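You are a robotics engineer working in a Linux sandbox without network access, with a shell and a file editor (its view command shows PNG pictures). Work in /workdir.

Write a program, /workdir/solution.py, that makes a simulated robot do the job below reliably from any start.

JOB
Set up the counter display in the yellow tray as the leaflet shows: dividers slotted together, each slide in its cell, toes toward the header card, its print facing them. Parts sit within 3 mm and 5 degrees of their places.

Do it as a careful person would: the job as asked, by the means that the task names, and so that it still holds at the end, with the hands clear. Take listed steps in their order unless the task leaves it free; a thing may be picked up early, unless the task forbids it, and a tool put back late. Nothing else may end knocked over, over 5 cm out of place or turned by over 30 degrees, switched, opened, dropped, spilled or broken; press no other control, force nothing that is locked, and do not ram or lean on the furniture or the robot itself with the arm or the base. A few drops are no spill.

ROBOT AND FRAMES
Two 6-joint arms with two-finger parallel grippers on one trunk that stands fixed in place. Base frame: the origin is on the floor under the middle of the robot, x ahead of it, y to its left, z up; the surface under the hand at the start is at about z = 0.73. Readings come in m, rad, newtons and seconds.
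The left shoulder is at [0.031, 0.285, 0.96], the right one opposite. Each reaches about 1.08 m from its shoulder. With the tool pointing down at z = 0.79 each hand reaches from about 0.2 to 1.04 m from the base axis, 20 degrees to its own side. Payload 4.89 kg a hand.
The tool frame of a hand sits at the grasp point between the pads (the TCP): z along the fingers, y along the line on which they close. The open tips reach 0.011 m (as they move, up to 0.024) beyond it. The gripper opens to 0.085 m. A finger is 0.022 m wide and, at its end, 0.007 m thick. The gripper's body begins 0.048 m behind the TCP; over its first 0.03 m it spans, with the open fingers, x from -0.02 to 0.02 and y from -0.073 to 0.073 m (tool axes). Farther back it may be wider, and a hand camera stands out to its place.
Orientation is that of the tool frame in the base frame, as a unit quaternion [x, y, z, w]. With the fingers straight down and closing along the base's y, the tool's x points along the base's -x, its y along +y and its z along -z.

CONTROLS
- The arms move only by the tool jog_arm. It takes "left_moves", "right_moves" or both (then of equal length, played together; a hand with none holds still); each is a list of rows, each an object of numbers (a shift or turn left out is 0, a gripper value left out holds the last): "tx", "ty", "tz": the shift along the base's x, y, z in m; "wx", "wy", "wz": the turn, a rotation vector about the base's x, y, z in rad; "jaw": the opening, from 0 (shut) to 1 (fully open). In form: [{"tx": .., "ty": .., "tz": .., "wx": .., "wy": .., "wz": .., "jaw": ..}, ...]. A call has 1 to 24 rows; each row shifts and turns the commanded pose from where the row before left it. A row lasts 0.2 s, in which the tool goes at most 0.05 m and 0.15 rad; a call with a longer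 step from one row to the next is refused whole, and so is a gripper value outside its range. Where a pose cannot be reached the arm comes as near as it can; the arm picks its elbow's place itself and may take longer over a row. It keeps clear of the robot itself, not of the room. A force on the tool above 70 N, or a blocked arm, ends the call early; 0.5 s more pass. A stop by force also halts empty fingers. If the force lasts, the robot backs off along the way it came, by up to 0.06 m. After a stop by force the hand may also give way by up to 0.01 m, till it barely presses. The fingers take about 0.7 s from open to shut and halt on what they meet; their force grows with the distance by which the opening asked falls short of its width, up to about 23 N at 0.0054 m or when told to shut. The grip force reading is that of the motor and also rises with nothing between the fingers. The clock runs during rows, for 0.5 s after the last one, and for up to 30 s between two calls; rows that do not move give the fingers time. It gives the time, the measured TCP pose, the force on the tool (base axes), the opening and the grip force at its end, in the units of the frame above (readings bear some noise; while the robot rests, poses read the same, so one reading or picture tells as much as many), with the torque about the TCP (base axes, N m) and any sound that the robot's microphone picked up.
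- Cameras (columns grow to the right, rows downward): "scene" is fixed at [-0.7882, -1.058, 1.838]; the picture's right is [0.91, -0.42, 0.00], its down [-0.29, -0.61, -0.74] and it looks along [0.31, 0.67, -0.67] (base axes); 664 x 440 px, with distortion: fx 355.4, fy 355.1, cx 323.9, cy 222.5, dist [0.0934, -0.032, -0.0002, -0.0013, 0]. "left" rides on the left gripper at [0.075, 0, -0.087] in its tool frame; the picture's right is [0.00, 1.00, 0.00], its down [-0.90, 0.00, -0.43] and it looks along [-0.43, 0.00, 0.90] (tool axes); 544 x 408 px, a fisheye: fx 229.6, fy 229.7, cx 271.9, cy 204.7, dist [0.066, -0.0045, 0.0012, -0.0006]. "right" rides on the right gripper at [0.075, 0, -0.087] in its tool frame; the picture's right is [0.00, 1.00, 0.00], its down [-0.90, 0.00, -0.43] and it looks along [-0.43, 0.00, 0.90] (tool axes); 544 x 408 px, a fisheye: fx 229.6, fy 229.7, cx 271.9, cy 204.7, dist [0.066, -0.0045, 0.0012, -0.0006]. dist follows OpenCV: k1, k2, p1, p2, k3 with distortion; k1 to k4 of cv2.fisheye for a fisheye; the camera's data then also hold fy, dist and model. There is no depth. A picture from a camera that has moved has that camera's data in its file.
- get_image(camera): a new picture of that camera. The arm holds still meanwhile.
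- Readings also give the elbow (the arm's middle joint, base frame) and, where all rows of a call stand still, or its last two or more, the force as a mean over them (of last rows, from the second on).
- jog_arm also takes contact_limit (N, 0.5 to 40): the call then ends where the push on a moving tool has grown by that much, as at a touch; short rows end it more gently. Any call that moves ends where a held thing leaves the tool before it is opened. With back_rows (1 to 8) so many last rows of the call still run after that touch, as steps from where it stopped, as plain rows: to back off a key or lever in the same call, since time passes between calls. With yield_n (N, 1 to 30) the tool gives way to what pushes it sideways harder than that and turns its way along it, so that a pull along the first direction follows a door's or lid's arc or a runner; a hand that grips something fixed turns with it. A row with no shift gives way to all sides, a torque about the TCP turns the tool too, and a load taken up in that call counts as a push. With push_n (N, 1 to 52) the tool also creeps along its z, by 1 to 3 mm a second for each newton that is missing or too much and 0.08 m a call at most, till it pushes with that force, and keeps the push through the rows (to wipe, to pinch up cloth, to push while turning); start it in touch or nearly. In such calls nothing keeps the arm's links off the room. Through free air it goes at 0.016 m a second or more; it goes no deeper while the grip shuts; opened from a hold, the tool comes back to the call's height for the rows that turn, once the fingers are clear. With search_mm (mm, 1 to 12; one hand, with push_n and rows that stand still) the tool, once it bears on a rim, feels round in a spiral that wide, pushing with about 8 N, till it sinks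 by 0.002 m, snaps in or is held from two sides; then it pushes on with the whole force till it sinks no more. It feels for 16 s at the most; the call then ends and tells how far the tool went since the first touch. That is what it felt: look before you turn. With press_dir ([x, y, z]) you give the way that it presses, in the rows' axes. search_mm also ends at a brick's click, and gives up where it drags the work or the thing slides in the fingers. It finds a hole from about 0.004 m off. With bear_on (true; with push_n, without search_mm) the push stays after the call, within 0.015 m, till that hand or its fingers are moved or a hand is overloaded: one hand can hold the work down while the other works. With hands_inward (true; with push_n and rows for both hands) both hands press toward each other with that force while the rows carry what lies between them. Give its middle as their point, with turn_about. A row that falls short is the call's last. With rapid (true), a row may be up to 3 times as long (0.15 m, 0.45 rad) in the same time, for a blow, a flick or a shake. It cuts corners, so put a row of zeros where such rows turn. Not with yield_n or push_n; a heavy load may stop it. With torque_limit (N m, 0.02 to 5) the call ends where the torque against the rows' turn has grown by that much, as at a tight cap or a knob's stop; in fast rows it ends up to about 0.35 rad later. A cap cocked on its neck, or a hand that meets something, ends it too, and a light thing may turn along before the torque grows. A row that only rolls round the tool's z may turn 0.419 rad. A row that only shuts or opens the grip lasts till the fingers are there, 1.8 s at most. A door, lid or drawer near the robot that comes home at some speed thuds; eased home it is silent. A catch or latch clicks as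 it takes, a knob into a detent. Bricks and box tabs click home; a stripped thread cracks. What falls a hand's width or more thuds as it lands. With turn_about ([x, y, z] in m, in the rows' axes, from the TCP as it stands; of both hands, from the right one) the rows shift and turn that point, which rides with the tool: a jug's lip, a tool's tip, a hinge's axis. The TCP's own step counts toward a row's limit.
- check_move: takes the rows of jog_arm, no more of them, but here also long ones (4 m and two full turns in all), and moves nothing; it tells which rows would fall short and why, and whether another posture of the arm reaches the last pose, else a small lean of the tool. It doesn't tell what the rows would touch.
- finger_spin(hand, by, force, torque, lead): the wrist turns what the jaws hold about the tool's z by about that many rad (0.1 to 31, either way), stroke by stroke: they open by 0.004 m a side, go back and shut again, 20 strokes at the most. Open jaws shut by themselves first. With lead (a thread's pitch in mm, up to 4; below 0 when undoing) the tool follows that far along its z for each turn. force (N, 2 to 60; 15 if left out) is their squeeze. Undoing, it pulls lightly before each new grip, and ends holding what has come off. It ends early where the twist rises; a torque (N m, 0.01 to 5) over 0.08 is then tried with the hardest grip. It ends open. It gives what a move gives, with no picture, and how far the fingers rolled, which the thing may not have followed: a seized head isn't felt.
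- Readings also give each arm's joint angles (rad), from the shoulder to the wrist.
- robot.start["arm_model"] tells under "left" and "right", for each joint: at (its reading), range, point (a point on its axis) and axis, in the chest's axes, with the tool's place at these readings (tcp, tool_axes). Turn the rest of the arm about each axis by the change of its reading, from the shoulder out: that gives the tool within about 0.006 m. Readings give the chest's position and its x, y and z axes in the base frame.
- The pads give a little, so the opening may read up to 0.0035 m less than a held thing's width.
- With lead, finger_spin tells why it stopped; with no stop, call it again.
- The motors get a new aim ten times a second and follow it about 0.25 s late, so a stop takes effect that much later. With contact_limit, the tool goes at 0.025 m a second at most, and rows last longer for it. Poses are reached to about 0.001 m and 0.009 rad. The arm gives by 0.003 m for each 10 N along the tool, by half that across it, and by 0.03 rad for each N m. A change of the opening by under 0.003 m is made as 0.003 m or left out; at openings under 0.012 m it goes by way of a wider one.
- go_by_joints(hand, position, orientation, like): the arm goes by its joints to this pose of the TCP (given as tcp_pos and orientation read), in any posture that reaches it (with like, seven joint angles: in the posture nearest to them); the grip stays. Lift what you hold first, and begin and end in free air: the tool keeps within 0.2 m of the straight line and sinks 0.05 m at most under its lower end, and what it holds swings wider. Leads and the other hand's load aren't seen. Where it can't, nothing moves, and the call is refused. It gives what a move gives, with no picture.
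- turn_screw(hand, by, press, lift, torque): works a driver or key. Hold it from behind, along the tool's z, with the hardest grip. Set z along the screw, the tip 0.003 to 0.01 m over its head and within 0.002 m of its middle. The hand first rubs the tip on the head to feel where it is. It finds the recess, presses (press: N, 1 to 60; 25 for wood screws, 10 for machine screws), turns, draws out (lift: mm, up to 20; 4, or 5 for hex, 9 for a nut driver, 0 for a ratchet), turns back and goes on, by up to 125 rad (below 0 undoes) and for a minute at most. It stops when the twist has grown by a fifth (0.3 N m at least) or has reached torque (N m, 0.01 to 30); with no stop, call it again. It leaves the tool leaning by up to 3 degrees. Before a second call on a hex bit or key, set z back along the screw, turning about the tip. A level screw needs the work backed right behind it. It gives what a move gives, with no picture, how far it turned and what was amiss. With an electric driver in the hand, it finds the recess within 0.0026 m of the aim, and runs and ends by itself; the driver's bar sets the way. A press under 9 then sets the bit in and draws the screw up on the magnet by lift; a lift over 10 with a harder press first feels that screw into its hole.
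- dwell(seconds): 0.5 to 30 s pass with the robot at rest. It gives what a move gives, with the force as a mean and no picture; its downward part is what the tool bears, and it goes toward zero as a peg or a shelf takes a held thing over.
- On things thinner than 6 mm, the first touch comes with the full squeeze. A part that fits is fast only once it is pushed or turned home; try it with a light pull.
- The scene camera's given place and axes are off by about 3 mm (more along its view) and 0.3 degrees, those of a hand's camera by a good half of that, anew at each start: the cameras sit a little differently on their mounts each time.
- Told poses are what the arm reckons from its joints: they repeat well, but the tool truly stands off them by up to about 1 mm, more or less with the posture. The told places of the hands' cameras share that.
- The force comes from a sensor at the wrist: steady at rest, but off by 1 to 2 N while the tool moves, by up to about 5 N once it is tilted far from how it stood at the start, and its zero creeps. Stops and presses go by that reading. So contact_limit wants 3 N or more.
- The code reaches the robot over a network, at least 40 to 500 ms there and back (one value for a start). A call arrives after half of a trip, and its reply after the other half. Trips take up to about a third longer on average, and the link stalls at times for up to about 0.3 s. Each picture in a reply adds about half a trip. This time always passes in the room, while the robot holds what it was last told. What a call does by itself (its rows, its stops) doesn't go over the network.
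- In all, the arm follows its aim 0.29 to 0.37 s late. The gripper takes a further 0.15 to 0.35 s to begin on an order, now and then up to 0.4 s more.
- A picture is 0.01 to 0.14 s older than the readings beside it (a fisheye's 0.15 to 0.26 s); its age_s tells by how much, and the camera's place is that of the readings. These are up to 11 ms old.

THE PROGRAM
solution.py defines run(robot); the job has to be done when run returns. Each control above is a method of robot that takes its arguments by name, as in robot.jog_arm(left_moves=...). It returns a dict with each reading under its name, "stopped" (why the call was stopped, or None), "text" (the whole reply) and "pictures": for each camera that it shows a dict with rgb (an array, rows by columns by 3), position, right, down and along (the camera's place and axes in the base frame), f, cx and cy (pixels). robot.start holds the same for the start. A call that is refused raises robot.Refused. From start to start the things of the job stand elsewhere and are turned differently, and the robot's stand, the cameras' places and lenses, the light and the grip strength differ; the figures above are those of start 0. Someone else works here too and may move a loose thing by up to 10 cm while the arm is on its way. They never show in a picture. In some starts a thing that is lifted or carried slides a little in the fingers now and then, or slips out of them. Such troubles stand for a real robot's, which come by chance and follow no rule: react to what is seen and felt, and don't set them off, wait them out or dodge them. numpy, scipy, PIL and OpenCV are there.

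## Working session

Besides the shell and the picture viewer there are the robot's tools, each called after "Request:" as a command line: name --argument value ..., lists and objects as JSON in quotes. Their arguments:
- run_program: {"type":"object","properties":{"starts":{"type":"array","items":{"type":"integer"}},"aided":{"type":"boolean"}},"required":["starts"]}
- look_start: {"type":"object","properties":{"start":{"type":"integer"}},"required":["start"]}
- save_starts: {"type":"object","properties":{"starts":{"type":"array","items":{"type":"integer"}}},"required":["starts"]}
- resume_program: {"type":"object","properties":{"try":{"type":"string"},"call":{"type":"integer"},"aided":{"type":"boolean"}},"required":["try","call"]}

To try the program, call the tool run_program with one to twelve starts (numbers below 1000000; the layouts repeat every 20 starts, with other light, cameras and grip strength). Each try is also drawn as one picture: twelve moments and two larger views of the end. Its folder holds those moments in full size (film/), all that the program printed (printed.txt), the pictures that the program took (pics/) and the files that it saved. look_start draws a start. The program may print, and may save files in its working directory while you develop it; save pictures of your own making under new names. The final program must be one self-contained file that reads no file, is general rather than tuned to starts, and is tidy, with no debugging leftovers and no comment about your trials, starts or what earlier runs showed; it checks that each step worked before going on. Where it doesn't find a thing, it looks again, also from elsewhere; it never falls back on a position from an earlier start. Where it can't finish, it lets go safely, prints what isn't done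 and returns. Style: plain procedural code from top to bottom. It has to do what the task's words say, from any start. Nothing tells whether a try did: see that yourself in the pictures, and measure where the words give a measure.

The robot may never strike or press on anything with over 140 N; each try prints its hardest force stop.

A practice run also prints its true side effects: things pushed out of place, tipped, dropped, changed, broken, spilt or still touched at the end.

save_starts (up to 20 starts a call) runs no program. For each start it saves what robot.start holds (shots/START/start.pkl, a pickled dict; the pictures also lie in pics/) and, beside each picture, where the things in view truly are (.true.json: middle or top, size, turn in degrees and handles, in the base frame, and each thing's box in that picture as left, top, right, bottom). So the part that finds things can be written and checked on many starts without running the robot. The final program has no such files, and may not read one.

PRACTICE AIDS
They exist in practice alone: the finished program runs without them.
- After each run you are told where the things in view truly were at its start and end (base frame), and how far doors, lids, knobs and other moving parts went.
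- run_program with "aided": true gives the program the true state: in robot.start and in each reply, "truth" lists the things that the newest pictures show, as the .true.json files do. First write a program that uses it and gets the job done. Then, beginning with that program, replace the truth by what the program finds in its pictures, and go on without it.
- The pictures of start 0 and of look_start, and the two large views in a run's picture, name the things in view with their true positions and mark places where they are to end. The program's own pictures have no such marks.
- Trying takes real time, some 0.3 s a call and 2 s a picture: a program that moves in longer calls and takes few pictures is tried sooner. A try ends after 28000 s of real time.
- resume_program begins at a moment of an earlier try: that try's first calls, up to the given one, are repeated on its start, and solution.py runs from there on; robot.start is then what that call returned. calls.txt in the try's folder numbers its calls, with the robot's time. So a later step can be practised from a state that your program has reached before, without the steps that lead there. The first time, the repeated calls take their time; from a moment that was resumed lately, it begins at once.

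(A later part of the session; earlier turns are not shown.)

```bash
cd /workdir; cat src/a_head.py src/d_slides.py src/i_run.py; cat dev/hooks.py; cat mk.sh
```

```text
"""Set up the counter display: four dividers, eight slides and the header card, in the leaflet's order."""
from itertools import product
from types import SimpleNamespace

import cv2
import numpy as np
from scipy.ndimage import label
from scipy.optimize import least_squares
from scipy.spatial.transform import Rotation

# Lengths are in m and angles in degrees. A pose is a 4 x 4 matrix in the base frame.
TABLE = 0.73
X, Y, Z = np.eye(3)
CAMERA = np.array([0.075, 0.0, -0.087])     # a hand's camera in its tool frame
JAW_SPAN = 0.085
SIDE = {"left": 1, "right": -1}
OTHER = {"left": "right", "right": "left"}
TRIES = 10
SPARE = 0.010                               # stretch that an arm keeps in hand

# Tray frame: on the table under the tray's middle, x toward the header slot.
TRAY_X, TRAY_Y = 0.1535, 0.1395
WALL, LINER = 0.003, 0.004
FLOOR, RIM, BACK_RIM = 0.004, 0.040, 0.052
CROSS_X, SLOT_X = -0.002, 0.1485
CELL_X, CELL_Y = 0.146, 0.067               # pitch of the cells

# Card frames: in the middle of the lower edge, x along the card. The header's print faces -y.
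CARD, SLOT = 0.003, 0.004
DIVIDER_HIGH, HEADER_HIGH = 0.034, 0.135
LENGTH = {"cross": 0.272, "long": 0.296, "header": 0.270}
HIGH = {"cross": DIVIDER_HIGH, "long": DIVIDER_HIGH, "header": HEADER_HIGH}
NOTCHES = {"cross": (-CELL_Y, 0, CELL_Y), "long": (0,), "header": ()}      # x of the slots cut into each card
NOTCH_Z = {"cross": 0.024, "long": 0.009, "header": 0.0}

# Stand frame: on the table under the stand's middle, x along its cards, y toward the header.
STAND_X, STAND_Y, STAND_BASE, STAND_RAIL = 0.105, 0.096, 0.008, 0.022
STAND_END = ((STAND_X, STAND_RAIL), (0.110, STAND_BASE), (0.110, 0.0))     # x and z of its end's corners
STAND_SLOTS, HEADER_SLOT = (-0.076, -0.038, 0.0, 0.038), 0.076

# Slide frame: under the middle of the sole, x toward the toes.
STRAP, STRAP_LONG = 0.0135, 0.0476          # x of the strap's middle, and its length
SOLE, SLIDE_HIGH = 0.016, 0.044
SLIDE_OPEN, SLIDE_SHUT = 0.066, 0.031
CARRY = 0.062                               # height of a carried slide above its place
# For each colour: its hues; its hues and least saturation where a picture is overexposed;
# and the mix of red, green and blue that sets it off from grey and yellow.
HUES = {"blue": (190, 230), "pink": (315, 355), "orange": (15, 38), "green": (95, 150)}
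PALE = {"blue": (175, 230, 0.15), "pink": (295, 355, 0.05), "orange": (15, 62, 0.22), "green": (95, 160, 0.1)}
TINT = {"blue": (-1, 0, 1), "pink": (1, -1.5, 0.5), "orange": (1.3, -1.4, 0.1), "green": (-0.8, 1.1, -0.3)}
# The pen strokes (mm; right, down, right, down ...) of the word on a slide's heel.
WORDS = {
    "left": ((-9.4, -2.7, -9.4, 2.7, -6.0, 2.7), (-0.9, -2.7, -4.1, -2.7, -4.1, 2.7, -0.9, 2.7), (-4.1, 0, -1.1, 0),
             (4.6, -2.7, 1.4, -2.7, 1.4, 2.7), (1.4, 0, 4.4, 0), (5.8, -2.7, 10.2, -2.7), (8.0, -2.7, 8.0, 2.7)),
    "right": ((-10.1, 1.9, -10.1, -2.4, -8.2, -2.4, -7.6, -1.3, -8.3, -0.2, -10.1, -0.2), (-8.5, -0.2, -7.3, 1.9),
              (-5.6, -2.4, -5.6, 1.9), (-0.6, -2.2, -2.6, -2.4, -3.8, -1.1, -3.8, 0.8, -2.6, 1.9, -0.6, 1.7, -0.6, 0),
              (1.3, -2.4, 1.3, 1.9), (1.3, -0.3, 4.4, -0.3), (4.4, -2.4, 4.4, 1.9), (6.1, -2.4, 10.0, -2.4),
              (8.1, -2.4, 8.1, 1.9))}

# Mixes of red, green and blue that are strong on one side of an edge.
YELLOW, BROWN, WHITE, LIGHT, ANY = (0.5, 0.5, -1), (1, 0, -1), (0, 0, 1), (0.5, 0.5, 0), (0, 0, 0)
OFF_WHITE = (0.25, 0.25, -1)                # yellow, brown or dark


class Trouble(Exception):
    """A step that could not be done."""


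# ---------------------------------------------------------------- poses

def pose(at=(0, 0, 0), yaw=0.0, pitch=0.0, roll=0.0):
    matrix = np.eye(4)
    matrix[:3, :3] = Rotation.from_euler("ZYX", [yaw, pitch, roll], degrees=True).as_matrix()
    matrix[:3, 3] = at
    return matrix


HEADER_PLACE = pose((SLOT_X, 0, FLOOR), -90)        # in the tray's frame
PASSING = pose((0.55, 0.05, TABLE + 0.28), 45)      # a card passes between the hands along this frame's x


def step_pose(step):
    """The pose given by a shift and a rotation vector (rad)."""
    matrix = np.eye(4)
    matrix[:3, :3] = Rotation.from_rotvec(step[3:]).as_matrix()
    matrix[:3, 3] = step[:3]
    return matrix


def tool(at, yaw=0.0, lean=0.0):
    """A tool pose: fingers down, closing along y, camera toward -x; lean brings the wrist toward -x."""
    return pose(at, yaw) @ pose(pitch=180 - lean)


def shifted(frame, by):
    return pose(by) @ frame


def inverse(frame):
    return np.linalg.inv(frame)


def placed(frame, points):
    return np.asarray(points, float) @ frame[:3, :3].T + frame[:3, 3]


def yaw_of(frame):
    return np.degrees(np.arctan2(frame[1, 0], frame[0, 0]))


def tilt_of(frame):
    return np.degrees(np.arccos(np.clip(frame[2, 2], -1, 1)))


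def gap(one, other):
    """Distance and angle between two poses."""
    turn = Rotation.from_matrix(one[:3, :3].T @ other[:3, :3]).magnitude()
    return np.linalg.norm(one[:3, 3] - other[:3, 3]), np.degrees(turn)


def wrapped(angle):
    return (angle + 180) % 360 - 180



# ---------------------------------------------------------------- the slides

def slide_parts():
    """The corners of three convex bodies that make up a slide: heel, forefoot and strap."""
    along = np.array([-67, -66, -63.5, -59, -53, -45, -25, -10, 5, 20, 35, 46, 54, 60, 64, 66.2, 67]) / 1000
    half = np.array([0, 7.4, 13.2, 16.8, 19.1, 19.8, 19.6, 20.3, 23.9, 25.5, 25.8, 24.2, 21.2, 17.2, 12.5, 5.3, 0])
    sole = np.array([(x * shrink, side * y * shrink, z) for x, y in zip(along, half / 1000) for side in (1, -1)
                     for z, shrink in ((0.0005, 0.94), (0.006, 1.0), (0.015, 1.01))])
    strap = [(x, wide * np.cos(a), 0.014 + (top - 0.014) * np.sin(a) ** 0.62)
             for x, wide, top in ((-0.0106, 0.022, 0.043), (0.0135, 0.0245, 0.036), (0.037, 0.026, 0.0265))
             for a in np.linspace(0, 3.14, 13)]
    return [sole[sole[:, 0] < -0.005], sole[sole[:, 0] > -0.015], np.array(strap)]


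def slide_model(tint, squash=1.0):
    """The outline that a slide of this tint shows to a camera; a grip on the strap squashes it lengthwise."""
    parts = [(part - STRAP * X) * (squash, 1, 1) + STRAP * X for part in slide_parts()]

    def outline(view, frame):
        pixels = [project(view, placed(frame, part)).astype(np.float32) for part in parts]
        orders = [cv2.convexHull(corners, returnPoints=False)[:, 0] for corners in pixels]
        edges = []
        for k, (part, order) in enumerate(zip(parts, orders)):
            for a, b in zip(part[order], part[np.roll(order, 1)]):
                if np.linalg.norm(a - b) > 1e-4:
                    inward = part.mean(axis=0) - (a + b) / 2
                    edges += [(k, point) for point in edge(a, b, inward / np.linalg.norm(inward), tint, 0.004)]
        spots = project(view, placed(frame, [point[0] for _, point in edges]))
        return np.array([point for (k, point), spot in zip(edges, spots.tolist())
                         if all(cv2.pointPolygonTest(pixels[j][orders[j]], spot, True) < -0.2
                                for j in range(len(parts)) if j != k)])

    return outline


def fit_slide(view, guess, colour, reaches=(8, 5, 3, 2)):
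    return fit_pose([view], guess, slide_model(TINT[colour]), flat(0.01, 8), reaches)


def fit_either_way(view, guess, colour):
    """As fit_slide, where it is not known which end is the heel. On a bright table an orange rim looks yellow."""
    tints = [TINT[colour]] + [YELLOW] * (colour == "orange")
    return best_of(fit_pose([view], guess @ pose(yaw=turn), slide_model(tint), flat(0.01, 8), (8, 5, 3, 2))
                   for turn in (0, 180) for tint in tints)


def colour_mask(view, colour):
    hue, saturation = hue_and_saturation(np.minimum(view["rgb"], view["glare"]))
    glare = cv2.GaussianBlur(view["rgb"].max(axis=2), (0, 0), 0.8) > 0.96 * view["glare"]
    low, high, least = (np.where(glare, pale, plain) for pale, plain in zip(PALE[colour], (*HUES[colour], 0.22)))
    return np.uint8((hue > low) & (hue < high) & (saturation > least) & ((saturation < 0.62) | (hue < HUES[colour][1])))


def search_slides(view, colour):
    """The poses of the slides of this colour that stand on the table or on the tray's floor."""
    cell = 0.003
    rgb, clear, points = plan_view(view, pose((0.7, -0.1, TABLE + 0.02)), 0.45, 0.7, cell)
    mask = sample(colour_mask(view, colour), project(view, points)) * clear
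    groups = []
    for blob in blobs(cv2.morphologyEx(mask, cv2.MORPH_OPEN, np.ones((3, 3), np.uint8)), 0.003 / cell ** 2):
        spots = points[blob][:, :2]
        if np.median(rgb[blob].max(axis=1)) < 0.43:
            continue
        if len(spots) < 0.011 / cell ** 2:
            groups.append(spots)
        elif len(spots) < 0.022 / cell ** 2:
            offsets = (spots - spots.mean(axis=0)) @ np.linalg.eigh(np.cov(spots.T))[1]
            groups += [spots[side * offset > 0] for offset in offsets.T for side in (1, -1)]
    fits = []
    for spots in groups:
        axis = np.linalg.eigh(np.cov(spots.T))[1][:, 1]
        guess = pose((*spots.mean(axis=0), TABLE), np.degrees(np.arctan2(axis[1], axis[0])))
        fits.append(fit_either_way(view, guess, colour))
    return [slide for slide, share in sorted(fits, key=lambda found: -found[1]) if share > 0.6]


def search_stray(views, colour, near, others):
    """The pose, however tilted, of the highest slide that these pictures show near a point, or None.
    The space that has its colour in all pictures, less that of the other slides, tells where to start."""
    across, up = np.arange(-0.16, 0.16, 0.004), np.arange(0, 0.12, 0.004)
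    grid = np.stack(np.meshgrid(across, across, up, indexing="ij"), -1) + (near[0], near[1], TABLE)
    solid = np.all([sample(colour_mask(view, colour), project(view, grid)) for view in views], axis=0)
    for other in others:
        x, y, z = np.moveaxis(placed(inverse(other), grid), -1, 0)
        solid &= (np.abs(x) > 0.07) | (np.abs(y) > 0.03) | (z > np.where(x < -0.02, 0.03, 0.045))
    labels, count = label(solid)
    bodies = [grid[labels == k + 1] for k in range(count) if np.sum(labels == k + 1) > 300]
    found, model = [], slide_model(TINT[colour])
    for body in sorted(bodies, key=lambda body: np.linalg.norm((body.mean(axis=0) - near)[:2]))[:3]:
        axis = np.linalg.eigh(np.cov(body.T))[1][:, 2]
        yaw, pitch = np.degrees([np.arctan2(axis[1], axis[0]), -np.arcsin(axis[2])])
        starts = [pose(body.mean(axis=0), yaw, pitch, roll) @ pose(yaw=turn) @ pose((-0.003, 0, -0.016))
                  for roll in range(0, 360, 45) for turn in (0, 180)]
        fits = [fit_pose(views, start, model, [0.01] * 3 + [25, 10, 10], (12, 7, 4)) for start in starts]
        slide, share = fit_pose(views, best_of(fits)[0], model, [0.005] * 3 + [10, 5, 5])
        if share > 0.65 and all(gap(slide, other)[0] > 0.012 for other in others):
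            found.append(slide)
    return max(found, key=lambda slide: placed(slide, 0.016 * Z)[2], default=None)


def word_scores(view, slide):
    """How well each foot's word matches the print on a slide's heel."""
    cell = 0.00025
    grey = plan_view(view, slide @ pose((-0.053, 0, 0.015), 180), 0.0065, 0.0135, cell)[0].mean(axis=2)

    def relief(image):
        return cv2.GaussianBlur(image, (0, 0), 1.5) - cv2.GaussianBlur(image, (0, 0), 6)

    scores = {}
    for foot, strokes in WORDS.items():
        ink = np.zeros(grey.shape, np.uint8)
        lines = [np.int32(16 * (np.reshape(stroke, (-1, 2)) / 1000 + (0.0135, 0.0065)) / cell) for stroke in strokes]
        cv2.polylines(ink, lines, False, 255, 4, cv2.LINE_AA, 4)
        word = relief(-cv2.GaussianBlur(np.float32(ink), (0, 0), 1.5))[10:-10, 12:-12]
        scores[foot] = cv2.matchTemplate(relief(grey), word, cv2.TM_CCOEFF_NORMED).max()
    return scores


# ---------------------------------------------------------------- the job

def check_display(w):
    """Looks at the whole display once more, with both cameras, since the fingers may hide a part from one."""
    parts = [(f"the {colour} {foot} slide", cell_of(colour, foot), slide_model(TINT[colour]))
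             for colour, foot in w.done]
    parts += [(f"a {kind} divider", place, top_model(0.12)) for kind, place in w.cards if kind != "header"]
    for hand, y, yaw in (("left", 0, 0), ("right", -0.1, -90)):
        park(w, OTHER[hand])
        view = look_from(w, hand, camera_over(w.tray, (0, y, 0.33), yaw, -20))
        see_tray(w, view)
        fits = [fit_pose([view], w.tray @ place, model, flat(0.002, 2), (3, 2, 2)) for _, place, model in parts]
        parts = [part for part, (seen, share) in zip(parts, fits)
                 if share < 0.5 or gap(seen, w.tray @ part[1])[0] > 0.003]
        if not parts:
            return
    raise Trouble(f"{parts[0][0]} is not seen in its place")


def set_down(w, hand):
    """Lowers what a hand holds until it rests on something, or the forearm nears the table, and lets go."""
    lowest = TABLE + (0.025 if tilt_of(w.at[hand]) > 115 else 0.19)
    feel(w, hand, shifted(w.at[hand], (lowest - w.at[hand][2, 3]) * Z), 3)
    let_go(w, hand, w.width[hand] + 0.026)


def start_afresh(w):
    """Draws both hands back and finds the tray again."""
    if w.slide and w.holds[w.hand]:
        set_down(w, w.hand)
    if w.card and w.holds["right"]:
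        take_hold(w, "right", inverse(w.spot) @ w.at["right"])
        set_jaws(w, "left", JAW_SPAN)
        return move(w, "left", within_reach("left", raised(w.at["left"], TABLE + 0.4)), pace=0.02)
    for hand in ("right", "left"):
        park(w, hand)
    if w.card and w.holds["left"]:
        hold_card_aside(w)
    find_tray(w, free_hand(w))
    park(w, free_hand(w))


def persist(w, step, *arguments):
    for tries_left in reversed(range(TRIES)):
        try:
            if tries_left < TRIES - 1:
                start_afresh(w)
            return step(w, *arguments)
        except (Trouble, w.robot.Refused) as trouble:
            if not tries_left:
                raise
            print(f"Trying again: {trouble}.")


def clear_hands(w):
    """Leaves anything that is still held on the tray, and draws the hands back."""
    for hand in sorted(("right", "left"), key=w.holds.get):
        try:
            if w.holds[hand]:
                travel(w, hand, shifted(w.at[hand], w.tray[:3, 3] + 0.22 * Z - w.at[hand][:3, 3]))
                set_down(w, hand)
            park(w, hand)
        except (Trouble, w.robot.Refused) as trouble:
            print(f"The {hand} hand is not clear: {trouble}.")


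def run(robot):
    w = SimpleNamespace(
        robot=robot,
        at={}, width={}, load={}, holds=dict.fromkeys(SIDE, False),     # the newest readings
        mount={hand: np.zeros(6) for hand in SIDE},                     # errors of the cameras' mounts
        tray=None, offset=0.0,                                          # the tray, and how far it has been slid
        stand=None, slots=list(STAND_SLOTS),                            # the stand, and its slots with a divider
        card=None, slide=None,                                          # the thing in work
        hand="right", grip=np.eye(4), spot=None,                        # how it is held, and where it was last
        missed=[], cards=[], done=[])                                   # failed grips; the cards and slides set
    note(w, robot.start)
    steps = [(f"calibrating the {hand} camera", calibrate, hand) for hand in ("right", "left")]
    steps += [("bringing the tray within reach", draw_tray_near),
              ("the cross divider", set_card, "cross", pose((CROSS_X, 0, FLOOR), 90))]
    steps += [("a long divider", set_card, "long", pose((CROSS_X, y, FLOOR))) for y in (-CELL_Y, 0, CELL_Y)]
    steps += [(f"the {colour} slides", set_pair, colour) for colour in HUES]
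    steps += [("checking the slides", check_slides), ("the header card", set_card, "header", HEADER_PLACE),
              ("putting the tray back", put_tray_back), ("the last check", check_display)]
    for number, (_, *step) in enumerate(steps):
        try:
            persist(w, *step)
        except (Trouble, robot.Refused) as trouble:
            print(f"Stopped: {trouble}. Not done: {', '.join(name for name, *_ in steps[number:])}.")
            break
    clear_hands(w)


# ======== development hooks (never part of the final program)
import pickle as _pk, sys as _sys, time as _time
np.set_printoptions(precision=4, suppress=True, linewidth=200)
_S = {"n": 0, "t": 0, "truth": [], "calls": 0, "w": None, "log": None, "known": []}
def _log(text):
    _S["log"].write('%3d %4.0f %s\n' % (_S["calls"], _S["t"], text)); _S["log"].flush()
_print = print
def print(*a):
    _log('PRINT ' + ' '.join(map(str, a))); _print(_S["calls"], *a)
def _ps(f):
    e = Rotation.from_matrix(f[:3, :3]).as_euler('ZYX', degrees=True)
    return '[%.1f %.1f %.1f] y%.1f p%.1f r%.1f' % (*(f[:3, 3] * 1000), *e)
def _pt(f):
    return '[%.1f %.1f %.1f] h%.1f' % (*(f[:3, 3] * 1000), heading(f))
def _who(k=2):
    f = _sys._getframe(k); names = []
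    while f is not None and f.f_code.co_name not in ("run", "work"):
        if not f.f_code.co_name.startswith(("_", "<")) and f.f_code.co_name not in ("persist", "move", 'move_card', 'look_from', 'fit_slide'): names.append(f.f_code.co_name)
        f = f.f_back
    return names
class _Robot:
    def __init__(s, r): s.r = r; s.start = r.start; s.Refused = r.Refused
    def __getattr__(s, name):
        def call(**kw):
            _S["calls"] += 1
            out = getattr(s.r, name)(**kw)
            _S["t"] = out.get("time", _S["t"]); _S["truth"] = out.get("truth", _S["truth"])
            if name == 'jog_arm':
                _S["last"] = out
                for line in out["text"].split('\n'):
                    if any(k in line.lower() for k in ('sound', 'heard', 'thud', 'click')): _log('SOUND ' + line[:200])
            return out
        return call
def _wrap(name, show):
    inner = globals()[name]
    def _outer(*a, **k):
        out = inner(*a, **k); text = show(out, *a, **k)
        if text: _log('%s: %s' % ('<'.join(_who()[:2]), text))
        return out
    globals()[name] = _outer
def _jog(out, w, hand, steps, opening=None, **k):
    _S["w"] = w; L = _S["last"]
    return '%s %s F%s w%.1f g%.1f %s' % (hand[0], _pt(w.at[hand]), L[hand + '_contact_force'], w.width[hand] * 1000, L[hand + '_finger_force'], ('STOP ' + out[:110]) if out else '')
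def _look(out, w, hand):
    _pk.dump({"mount": w.mount[hand], "tray": w.tray, "at": dict(w.at), "w": {k: v for k, v in vars(w).items() if k != 'robot'}, "truth": _S["truth"]}, open('v%03d.pkl' % _S["calls"], 'wb')); _S["n"] += 1
    new = [t for t in _S["truth"] if not any(t['name'] == k['name'] and np.linalg.norm(np.subtract(t['centre'], k['centre'])) < 0.0025 and abs(wrapped(t['yaw'] - k['yaw'])) < 2 for k in _S["known"])]
    _S["known"] += new
    return 'LOOK %s ' % hand + ' '.join('%s%s y%g t%g' % (t['name'][:7], t['centre'], t['yaw'], t['tilt']) for t in new)
def _fit(out, views, frame, model, spread, reaches=None):
    who = _who(3)
    if any(n.startswith('search') or n == 'fit_tray' for n in who): return None
    return 'fit %s sh%.2f' % (_ps(out[0]), out[1]) + (' intray %s' % _ps(inverse(_S["tray"]) @ out[0]) if "tray" in _S and 'see_stand' not in who else '')
def _tray(out, *a, **k):
    if any(n.startswith('search') for n in _who(3)): return None
    _S["tray"] = out[0]
    return 'tray %s sh%.2f' % (_ps(out[0]), out[1])
_wrap('jog', _jog); _wrap('look', _look); _wrap('fit_pose', _fit); _wrap('fit_tray', _tray)
_wrap('fit_mount', lambda out, *a: 'mount %s tray %s sh%.2f' % (out[0] * 1000, _ps(out[1]), out[2]))
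for _n in ('search_tray', 'search_stand'): _wrap(_n, lambda out, *a: 'found ' + (_ps(out) if out is not None else 'None'))
_wrap('search_slides', lambda out, v, c: c + ' ' + ' | '.join(map(_ps, out)))
_wrap('word_scores', lambda out, *a: 'WORD L%.2f R%.2f' % (out['left'], out['right']))
_wrap('seated', lambda out, *a: 'SEATED %s' % out)
_move = move
def move(w, hand, *t, **k):
    try: return _move(w, hand, *t, **k)
    except Trouble:
        _log('MOVE FAILED %s %s wanted %s slack %.3f %s' % (hand, _pt(w.at[hand]), _pt(t[-1]), slack(hand, t[-1]), _S["last"]["text"][:260].replace('\n', ' '))); raise
_persist = persist
_S["step"] = -1
def persist(w, step, *a):
    _S["step"] += 1
    if "_RESUME" in globals():
        n, f = _RESUME
        if _S["step"] < n: return
        if _S["step"] == n:
            vars(w).update(_pk.load(open(f, 'rb'))); note(w, w.robot.start)
            if "_patch" in globals(): _patch(w)
    _pk.dump({k: v for k, v in vars(w).items() if k != 'robot'}, open('w%03d.pkl' % _S["calls"], 'wb'))
    _log('=== %d %s %s' % (_S["step"], step.__name__, a))
    return _persist(w, step, *a)
_run = run
def run(robot):
    t = _time.time(); _S["log"] = open('log.txt', 'w')
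    try: (globals().get('_resume') or _run)(_Robot(robot))
    finally: print('END real %.0f s, sim %.0f s, calls %d, looks %d' % (_time.time() - t, _S["t"], _S["calls"], _S["n"]))
_wrap('search_stray', lambda out, *a: 'STRAY ' + (_ps(out) if out is not None else 'None'))
_wrap('search_card', lambda out, v, k, *a: 'CARD ' + (_ps(out[0] @ pose(HIGH[k] / 2 * Z)) + ' sh%.2f' % out[1] if out[0] is not None else 'None'))
_wrap('see_card', lambda out, w: 'GRIP %s intray %s' % (_ps(w.grip), _ps(inverse(w.tray) @ w.at["left"] @ inverse(w.grip))))
_wrap('right_way_up', lambda out, views, k, c: 'WAYUP kept %s %.3f %.3f' % (out is c, *[np.mean([upside_evidence(v, k, x) for v in views]) for x in (c, c @ pose(HIGH[k] * Z, roll=180))]))
#!/bin/bash
# mk.sh final | mk.sh [extra dev file]
cd /workdir
if [ "$1" = final ]; then cat src/*.py > solution.py; else cat src/*.py dev/hooks.py $1 > solution.py; fi
python3 -c "import ast;ast.parse(open('solution.py').read())"; python3 -m pyflakes solution.py 2>/dev/null | head
```

```bash
cd /workdir; cat src/e_arms.py src/f_tray.py; sed -n 330,500p src/g_cards.py; cat dev/off.py
```

```text
# ---------------------------------------------------------------- moving and looking
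# The work's state w holds the robot, its newest readings and what has been found.

def note(w, reply):
    """Takes in the readings. A thing that has left the fingers lies a little way back along their path."""
    for hand in SIDE:
        before, held_before = w.at.get(hand), w.holds[hand]
        w.at[hand] = pose(reply[hand + "_tcp_pos"])
        w.at[hand][:3, :3] = Rotation.from_quat(reply[hand + "_orientation"]).as_matrix()
        w.width[hand], w.load[hand] = reply[hand + "_grip_width"], -reply[hand + "_contact_force"][2]
        w.holds[hand] = w.width[hand] > 0.001 and reply[hand + "_finger_force"] > 2
        if held_before and hand == w.hand:
            back = (before - w.at[hand])[:3, 3] * (not w.holds[hand])
            w.spot = shifted(w.at[hand], back * 0.05 / max(np.linalg.norm(back), 0.05)) @ inverse(w.grip)


def jog(w, hand, steps, opening=None, **options):
    """Plays steps (shift and rotation vector) and lets the arm settle. Tells why it stopped early, if it did."""
    rows = [dict(zip(("tx", "ty", "tz", "wx", "wy", "wz"), map(float, step))) for step in steps]
    rows += [{"tz": 0.0} for _ in range(2)]
    if opening is not None:
        rows[0]["jaw"] = float(opening / JAW_SPAN)
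    for first in range(0, len(rows), 24):
        reply = w.robot.jog_arm(**{hand + "_moves": rows[first:first + 24]}, **options)
        note(w, reply)
        if reply["stopped"] or "out of reach" in reply["text"]:
            break
    return reply["stopped"]


def heading(frame):
    """The yaw of a tool pose."""
    return np.degrees(np.arctan2(-frame[0, 1], frame[1, 1]))


def between(start, end, part):
    """A tool pose part of the way to another; the yaw never passes the wrist's dead end at 180 degrees."""
    spin = heading(end) - heading(start) if min(tilt_of(start), tilt_of(end)) > 110 else 0
    rest = Rotation.from_matrix((pose(yaw=-spin) @ end @ inverse(start))[:3, :3]).as_rotvec()
    frame = pose(yaw=spin * part) @ step_pose(np.r_[0, 0, 0, rest * part]) @ start
    frame[:3, 3] = start[:3, 3] + part * (end[:3, 3] - start[:3, 3])
    return frame


def steps_to(start, end, pace):
    """Even steps between two tool poses."""
    turn = np.radians(2 * gap(start, between(start, end, 0.5))[1])
    count = int(max(gap(start, end)[0] / pace, turn / min(0.13, pace * 5))) + 1
    frames = [between(start, end, part) for part in np.linspace(0, 1, count + 1)]
    return [np.r_[after[:3, 3] - before[:3, 3], Rotation.from_matrix((after @ inverse(before))[:3, :3]).as_rotvec()]
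            for before, after in zip(frames, frames[1:])]


def move(w, hand, *targets, pace=0.04, opening=None, **options):
    """Moves the tool through these poses; it is a trouble if it does not get there."""
    route = [w.at[hand], *targets]
    steps = [step for start, end in zip(route, route[1:]) for step in steps_to(start, end, pace)]
    stopped = jog(w, hand, steps, opening, **options)
    distance, angle = gap(w.at[hand], targets[-1])
    if stopped or distance > 0.005 or angle > 2:
        raise Trouble(f"the {hand} hand did not get to its place ({stopped or 'out of reach'})")


def feel(w, hand, target, force=4, pace=0.004):
    """Moves the tool gently toward a pose until it touches. Gives the distance that is left."""
    jog(w, hand, steps_to(w.at[hand], target, pace), contact_limit=force)
    return gap(w.at[hand], target)[0]


def set_jaws(w, hand, opening):
    jog(w, hand, [np.zeros(6)], opening)


def grasp(w, hand, opening, widths):
    """Shuts the fingers to this opening, and checks that they hold something within these widths."""
    before = w.width[hand]
    for _ in range(2):
        stopped = jog(w, hand, [np.zeros(6)], opening)
        if not stopped and w.holds[hand] and widths[0] < w.width[hand] < widths[1]:
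            return
    set_jaws(w, hand, before)
    raise Trouble(f"the {hand} fingers did not get hold")


def take_hold(w, hand, grip):
    """Notes which hand has the thing in work, and the tool's pose in that thing's frame."""
    w.hand, w.grip, w.spot = hand, grip, w.at[hand] @ inverse(grip)


def let_go(w, hand, opening, lift=0.04):
    set_jaws(w, hand, opening)
    move(w, hand, shifted(w.at[hand], lift * Z), pace=0.02)


def slack(hand, target):
    """How much farther the arm could stretch than it must for this tool pose."""
    wrist = target[:3, 3] - 0.242 * target[:3, 2] - (0.06, 0.42 * SIDE[hand], 0.96)
    azimuth = np.arctan2(wrist[1], wrist[0]) + SIDE[hand] * np.arcsin(0.127 / max(np.hypot(*wrist[:2]), 0.2))
    ahead = np.array([np.cos(azimuth), np.sin(azimuth), 0])
    link = np.cross(target[:3, 2], np.cross(Z, ahead))
    joint = wrist - 0.1 * link / np.linalg.norm(link)
    return 0.817 - np.hypot(joint @ ahead, joint[2])


def within_reach(hand, target):
    """The pose itself, or one nearer to the arm if it is too far away."""
    toward = np.array([0.06 - target[0, 3], 0.42 * SIDE[hand] - target[1, 3], 0])
    while slack(hand, target) < SPARE:
        target = shifted(target, 0.005 * toward / np.linalg.norm(toward))
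    return target


def raised(frame, height):
    return shifted(frame, max(0, height - frame[2, 3]) * Z)


def travel(w, hand, target, height=TABLE + 0.19, **options):
    """Goes up to this height, across, and down to the target."""
    start, end = raised(w.at[hand], height), raised(target, height)
    parts = np.linspace(0, 1, 2 + int(abs(heading(end) - heading(start)) / 30))
    route = [raised(w.at[hand], min(height, w.at[hand][2, 3] + 0.06))] + [between(start, end, part) for part in parts]
    move(w, hand, *[within_reach(hand, post) for post in route], target, **options)


def park(w, hand):
    """Takes a hand out of the other's way, unless it holds something."""
    place = tool((0.45, 0.45 * SIDE[hand], TABLE + 0.27))
    if not w.holds[hand] and gap(w.at[hand], place)[0] > 0.01:
        travel(w, hand, place)


def free_hand(w):
    return "right" if w.holds["left"] else "left"


def camera_at(at, yaw=0.0, lean=0.0):
    """The tool pose that puts the hand's camera at this point."""
    return tool(at, yaw, lean) @ pose(-CAMERA)


def look(w, hand):
    return make_view(w.robot.get_image(camera=hand)["pictures"][hand], w.mount[hand])


def look_from(w, hand, target, height=TABLE + 0.19):
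    travel(w, hand, within_reach(hand, target), height, opening=None if w.holds[hand] else JAW_SPAN)
    return look(w, hand)


def facing(frame):
    """The frame, turned half round if need be so that its x points away from the robot."""
    return frame if frame[0, 0] >= 0 else frame @ pose(yaw=180)


def camera_over(frame, at, yaw=0.0, lean=0.0):
    """As camera_at, but relative to a thing's frame as the robot faces it."""
    return facing(frame) @ camera_at(at, yaw, lean)


# ---------------------------------------------------------------- finding and shifting the tray

def find_tray(w, hand):
    """Looks for the tray where it was, even if a fallen card hides one of its walls, and then all over the table."""
    for x, y in ((0.6, 0.05), (0.7, 0.12), (0.55, -0.05)):
        view = look_from(w, hand, camera_at((x, y, TABLE + 0.4)))
        tray, share = (None, 0) if w.tray is None else fit_tray(view, w.tray, (14, 8, 4, 2))
        if share < 0.42:
            tray = search_tray(view)
        if tray is not None:
            w.tray = tray
            return
    raise Trouble("the tray was not found")


def see_tray(w, view):
    tray, share = fit_tray(view, w.tray)
    if share < 0.33:
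        raise Trouble("the tray is not where it was")
    w.tray = tray


def look_at_tray(w):
    park(w, OTHER[free_hand(w)])
    see_tray(w, look_from(w, free_hand(w), camera_over(w.tray, (0, 0, 0.33), 0, -20)))


def calibrate(w, hand):
    """Finds how this hand's camera sits on its mount."""
    park(w, OTHER[hand])
    if w.tray is None:
        find_tray(w, hand)
    places = (((-0.03, 0, 0.30), 0, -10), ((0, -0.03, 0.29), 90, -10),
              ((-0.22, 0, 0.22), 0, 25), ((0, 0.03, 0.29), -90, -10))
    views = [look_from(w, hand, camera_over(w.tray, *place)) for place in places]
    mount, tray, share = fit_mount(views, w.tray)
    if share < 0.65:
        raise Trouble("the pictures of the tray do not agree")
    w.mount[hand], w.tray = mount, tray


def shift_tray(w, distance):
    """Slides the tray toward the robot by its near wall, or away by its left one, beside a slide's heel.
    Held so, it does not judder."""
    hold = tool((0.03 * np.sign(w.tray[0, 0]), TRAY_Y - 0.0035, RIM + 0.008))
    if distance < 0:
        hold = tool((0.0045 - TRAY_X, -CELL_Y / 2, RIM + 0.008), 90)
    look_at_tray(w)
    hand, front = free_hand(w), facing(w.tray)
    travel(w, hand, front @ shifted(hold, 0.04 * Z), pace=0.03, opening=0.024)
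    if feel(w, hand, front @ hold) > 0.004:
        raise Trouble("the fingers met something beside the tray's wall")
    grasp(w, hand, 0, (0.002, 0.015))
    short = feel(w, hand, shifted(w.at[hand], distance * front[:3, 0]), 12)
    moved = distance - np.sign(distance) * short
    w.tray, w.offset = shifted(w.tray, moved * front[:3, 0]), w.offset + moved
    let_go(w, hand, 0.022)
    look_at_tray(w)
    if short > 0.01:
        raise Trouble("the tray did not slide all the way")


def all_in_reach(tray):
    header = tray @ HEADER_PLACE
    cells = [tray @ cell_of(colour, foot) for colour in HUES for foot in SIDE]
    return header_grip([header]) is not None and slide_grip(cells) is not None


def draw_tray_near(w):
    """Draws the tray toward the robot if an arm would not reach all its places."""
    for _ in range(3):
        toward = -facing(w.tray)[:3, 0]
        pulls = [pull for pull in np.arange(0, 0.22, 0.003)
                 if all_in_reach(shifted(w.tray, (pull - 0.006) * toward))]
        if not pulls:
            break
        if pulls[0] == 0:
            return
        shift_tray(w, -pulls[0] - 0.006)
    raise Trouble("the tray is out of reach")


def keep_tray_near(w):
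    if not all_in_reach(w.tray):
        draw_tray_near(w)
        park(w, free_hand(w))


def put_tray_back(w):
    if w.offset < -0.035:
        shift_tray(w, -w.offset)
    target = within_reach("left", presenting(w, w.stand[:3, 3] + height * Z, yaw_of(facing(w.stand))))
    if gap(w.at["left"], target)[0] > 0.01:
        travel(w, "left", target, target[2, 3], pace=0.03)


def pass_to_right(w):
    """The right hand takes the card by its near end, with the fingers along it."""
    half, middle = LENGTH[w.card] / 2, pose(HIGH[w.card] / 2 * Z)
    over_tray = w.tray[:3, 3] + (0.068 + sag(w) + HIGH[w.card] / 2) * Z
    carry_over_tray(w)
    move(w, "left", within_reach("left", presenting(w, over_tray, yaw_of(facing(w.tray)))), pace=0.02)
    watch_from(w, w.spot[:3, 3], 100)
    see_card(w)
    park(w, "right")
    centre, yaw = placed(PASSING, half * X), yaw_of(PASSING)
    turn = 0 if presenting(w, (0, 0, 0), 0)[0, 3] > -0.04 else -180
    route = [presenting(w, centre, swing) for swing in np.linspace(0, yaw + turn, 5)]
    route.append(PASSING @ pose(roll=20) @ inverse(PASSING) @ route[-1])
    move(w, "left", *[within_reach("left", post) for post in route], pace=0.03)
    card = w.spot @ middle
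    end = card @ pose(yaw=0 if card[:3, 0] @ PASSING[:3, 0] > 0 else 180) @ tool((0.002 - half, 0, 0), lean=90)
    move(w, "right", PASSING @ tool(-0.06 * X, lean=90), end @ pose(-0.06 * Z), opening=0.03)
    if not w.holds["left"] or feel(w, "right", end) > 0.004:
        raise Trouble("the right fingers missed the card's end")
    grasp(w, "right", 0, (0, 2 * CARD))
    take_hold(w, "right", inverse(w.spot) @ w.at["right"])
    set_jaws(w, "left", w.width["left"] + 0.026)
    move(w, "left", within_reach("left", w.at["left"] @ pose(-0.07 * Z)), pace=0.02)


def pass_to_left(w, place):
    """The right hand rolls the card upright, and the left one takes it by its upper edge."""
    backward = w.grip[0, 3] > 0
    card = PASSING @ pose((LENGTH[w.card] / 2, 0, -HIGH[w.card] / 2), 180 * backward)
    move(w, "right", held(w, card), pace=0.02)
    grip = pose(yaw=180 * (backward and w.card != "header")) @ top_grip(w.card, place)
    travel(w, "left", shifted(w.spot @ grip, 0.05 * Z), max(w.at["left"][2, 3], TABLE + 0.4), opening=0.03)
    if not w.holds["right"] or feel(w, "left", w.spot @ grip) > 0.004:
        raise Trouble("the left fingers missed the card")
    grasp(w, "left", 0, (0, 2 * CARD))
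    take_hold(w, "left", grip)
    set_jaws(w, "right", 0.03)
    move(w, "right", w.at["right"] @ pose(-0.07 * Z), pace=0.02)
    park(w, "right")


# ---------------------------------------------------------------- setting the cards

def holding(w, place):
    return held(w, w.tray @ place)


def move_card(w, *places, **options):
    move(w, "left", *[holding(w, place) for place in places], **options)


def line_up(w, place):
    """Brings the held card to a place, and corrects it until both its ends are true."""
    ends = np.outer((0.14, -0.14), X)
    for _ in range(4):
        move_card(w, place, pace=0.005, contact_limit=5)
        if np.abs(placed(w.at["left"] @ inverse(w.grip), ends) - placed(w.tray @ place, ends))[:, :2].max() < 0.0005:
            break


def ease_down(w, depth, way):
    """Lowers the held card by this depth. Where it catches, it is worked to and fro along this way."""
    start = w.at["left"]
    for aside in (0, 0, 0.0015, -0.0015, 0.003, -0.003):
        if aside:
            move(w, "left", shifted(w.at["left"], 0.001 * Z + way * (aside - way @ (w.at["left"] - start)[:3, 3])))
        if feel(w, "left", shifted(w.at["left"], (start[2, 3] - depth - w.at["left"][2, 3]) * Z), 4, 0.002) < 0.002:
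            return
        if not w.holds["left"]:
            break
    raise Trouble("the card did not enter its slot")


def lower_cross(w, place):
    """Enters the slot at the lower end of the tilted card, then swings the other end into its own."""
    def end_at(along, lift, pitch):
        half = LENGTH["cross"] / 2
        return place @ pose((half + along, 0, lift), pitch=pitch) @ pose(-half * X)

    line_up(w, end_at(-0.0015, 0.042, 4))
    ease_down(w, 0.018, w.tray[:3, 0])
    move_card(w, end_at(0.0005, 0.024, 4), end_at(0.0015, 0.024, 0), pace=0.002)
    ease_down(w, 0.013, w.tray[:3, 0])


def lower_long(w, place):
    """Enters the slots with the card a little toward the back, where there is room, then slides it to the front."""
    line_up(w, shifted(place, (0.0015, 0, 0.042)))
    ease_down(w, 0.021, w.tray[:3, 1])
    move(w, "left", shifted(w.at["left"], -0.003 * w.tray[:3, 0]), pace=0.0005)
    ease_down(w, 0.01, w.tray[:3, 0])


def lower_header(w, place):
    """Lays the card's foot against the high back wall, which guides it into the slot."""
    line_up(w, shifted(place, (-0.006, 0, 0.042)))
    move(w, "left", shifted(w.at["left"], 0.0085 * w.tray[:3, 0]), pace=0.002)
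    ease_down(w, 0.016, w.tray[:3, 1])
    if feel(w, "left", holding(w, shifted(place, (0.0005, 0, 0.002))), 5) > 0.004:
        raise Trouble("the header card stuck on its way down")


def as_held(w, place):
    """The place, turned half round for a divider if that suits the left hand; None if the grip is unfit for it."""
    places = [place] if w.card == "header" else [place, place @ pose(yaw=180)]
    place = min(places, key=lambda way: abs(wrapped(heading(holding(w, way)) + 45)))
    target = holding(w, shifted(place, 0.058 * Z))
    fit_for_it = w.hand == "left" and tilt_of(target) > 140 and slack("left", target) > 0 and sag(w) < 0.024
    return place if fit_for_it else None


def see_tray_below(w, above):
    """Brings the card over its place and measures the tray; from a little aside if the hand or the card hides it."""
    move_card(w, pose((0, 0, FLOOR + 0.064), yaw_of(above)), pace=0.03)
    forward = -0.025 * (w.card == "header")
    for along, across, enough in ((0, 0, 0.55), (-0.045, forward, 0.55), (0.045, forward, 0.55), (0, forward, 0.33)):
        move_card(w, above @ pose((along, across, 0.006)), pace=0.03)
        tray, share = fit_tray(look(w, "left"), w.tray)
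        if share > enough:
            w.tray = tray
            if along or across:
                move_card(w, above @ pose(0.006 * Z), pace=0.03)
            return
    raise Trouble("the tray is not where it was")


def insert_card(w, place):
    """Sets the held card into its place while the right camera watches, and checks that it is home."""
    above = shifted(place, (-0.007, 0, 0.058) if w.card == "header" else (0, 0, 0.052))
    carry_over_tray(w)
    see_tray_below(w, above)
    watch_place(w, place)
    tray = see_card(w)
    if as_held(w, place) is None:
        raise Trouble("the card is held askew")
    move_card(w, above, pace=0.01)
    {"cross": lower_cross, "long": lower_long, "header": lower_header}[w.card](w, place)
    let_go(w, "left", 0.03 if w.card == "header" else 0.014, 0.05)
    view = look(w, "right")
    if not seated(view, w.card, (tray if w.card == "header" else fit_tray(view, tray)[0]) @ place):
        raise Trouble("the card is not seated")


def set_card(w, kind, place):
    second_go = w.card is not None
    if not second_go or w.holds["left"]:
        keep_tray_near(w)
    if not second_go:
        take_from_stand(w, kind, w.tray @ place)
    elif not w.holds[w.hand]:
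        retake_card(w, place)
    if w.holds[w.hand]:
        if as_held(w, place) is None:
            if w.hand == "left":
                pass_to_right(w)
            pass_to_left(w, w.tray @ place)
        if second_go and w.done:
            check_slides_meanwhile(w)
        if as_held(w, place) is None:
            raise Trouble("the card's place is out of reach")
        insert_card(w, as_held(w, place))
    w.cards.append((kind, place))
    w.card = None
    park(w, "right")
import sys,glob,json,pickle,os,numpy as np,cv2
exec(''.join(open(f).read() for f in sorted(glob.glob('/workdir/src/*.py'))))
def lp(f):
    if f.endswith('.pkl'): return list(pickle.load(open(f,'rb'))['pictures'].values())[0]
    d=json.load(open(f[:-4]+'.json')); d['rgb']=cv2.imread(f)[:,:,::-1].copy(); return d
def V(f,m=np.zeros(6)): return make_view(lp(f),np.array(m))
def shot(s,h): return make_view(pickle.load(open(f'/workdir/shots/{s}/start.pkl','rb'))['pictures'][h],np.zeros(6))
def truth(s):
    T={}
    for c in ('scene','left','right'):
        for t in json.load(open(f'/workdir/shots/{s%20}/pics/000_{c}.true.json'))['things']:
            T[(t['name'],tuple(t['centre']))]=t
    return list(T.values())
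def u8(rgb): return np.ascontiguousarray(np.clip(rgb*225,0,255).astype(np.uint8))
def save(f,im): cv2.imwrite(f,np.ascontiguousarray((im if im.dtype==np.uint8 else u8(im))[:,:,::-1]))
def ps(f): 
    e=Rotation.from_matrix(f[:3,:3]).as_euler('ZYX',degrees=True)
    return '[%.1f %.1f %.1f] y%.2f p%.2f r%.2f'%(*(f[:3,3]*1000),*e)
def overlay(view,items,sc=3,reach=2):
    im=cv2.resize(u8(view['rgb']),None,fx=sc,fy=sc,interpolation=cv2.INTER_CUBIC)
    for frame,model in items:
        if callable(model): model=model(view,frame)
        q,n,c,s=find_edges(view,frame,model,reach); p=project(view,placed(frame,model[:,0]))
        ok=(np.abs(np.sum((p-q)*n,1))<1)&(c>0.025)
        for a,o,ss in zip(p,ok,s):
            if np.abs(a).max()<2000: cv2.circle(im,tuple(int(round(((x+0.5)*sc-0.5)*16)) for x in a),18,(0,160,0) if o else (255,0,0) if ss else (0,0,255),-1,cv2.LINE_AA,4)
    return im
def tile(ims,cols):
    H=max(i.shape[0] for i in ims); W=max(i.shape[1] for i in ims)
    ims=[np.pad(i if i.dtype==np.uint8 else u8(i),((0,H-i.shape[0]),(0,W-i.shape[1]),(0,0))) for i in ims]
    while len(ims)%cols: ims.append(np.zeros_like(ims[0]))
    return np.vstack([np.hstack(ims[i:i+cols]) for i in range(0,len(ims),cols)])
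np.set_printoptions(precision=4,suppress=True,linewidth=170)
def RV(run,call,first=0):
    """view of a run by the hooks' call number; first = calls replayed before a resume"""
    d=glob.glob('/workdir/runs/%03d_*'%run if isinstance(run,int) else '/workdir/runs/%03d_start%d'%run)[0]; m=pickle.load(open(d+'/v%03d.pkl'%call,'rb'))
    fs=sorted((f for f in glob.glob(d+'/pics/*.png') if not f.split('/')[-1].startswith('000')),key=lambda f:int(f.split('/')[-1].split('_')[0])); vs=sorted(glob.glob(d+'/v*.pkl'),key=lambda f:int(f.split('/')[-1][1:-4]))
    fs=fs[len(fs)-len(vs):]
    v=V(fs[vs.index(d+'/v%03d.pkl'%call)],m['mount']); v['tray']=m['tray']; v['at']=m.get('at'); v['w']=m.get('w'); v['truth']=m.get('truth'); return v
def zoom(v,P,half=(90,60),sc=4):
    q=project(v,P).astype(int); im=np.pad(u8(v['rgb']),((200,200),(200,200),(0,0)))
    return cv2.resize(im[q[1]+200-half[1]:q[1]+200+half[1],q[0]+200-half[0]:q[0]+200+half[0]],None,fx=sc,fy=sc,interpolation=cv2.INTER_CUBIC)
```

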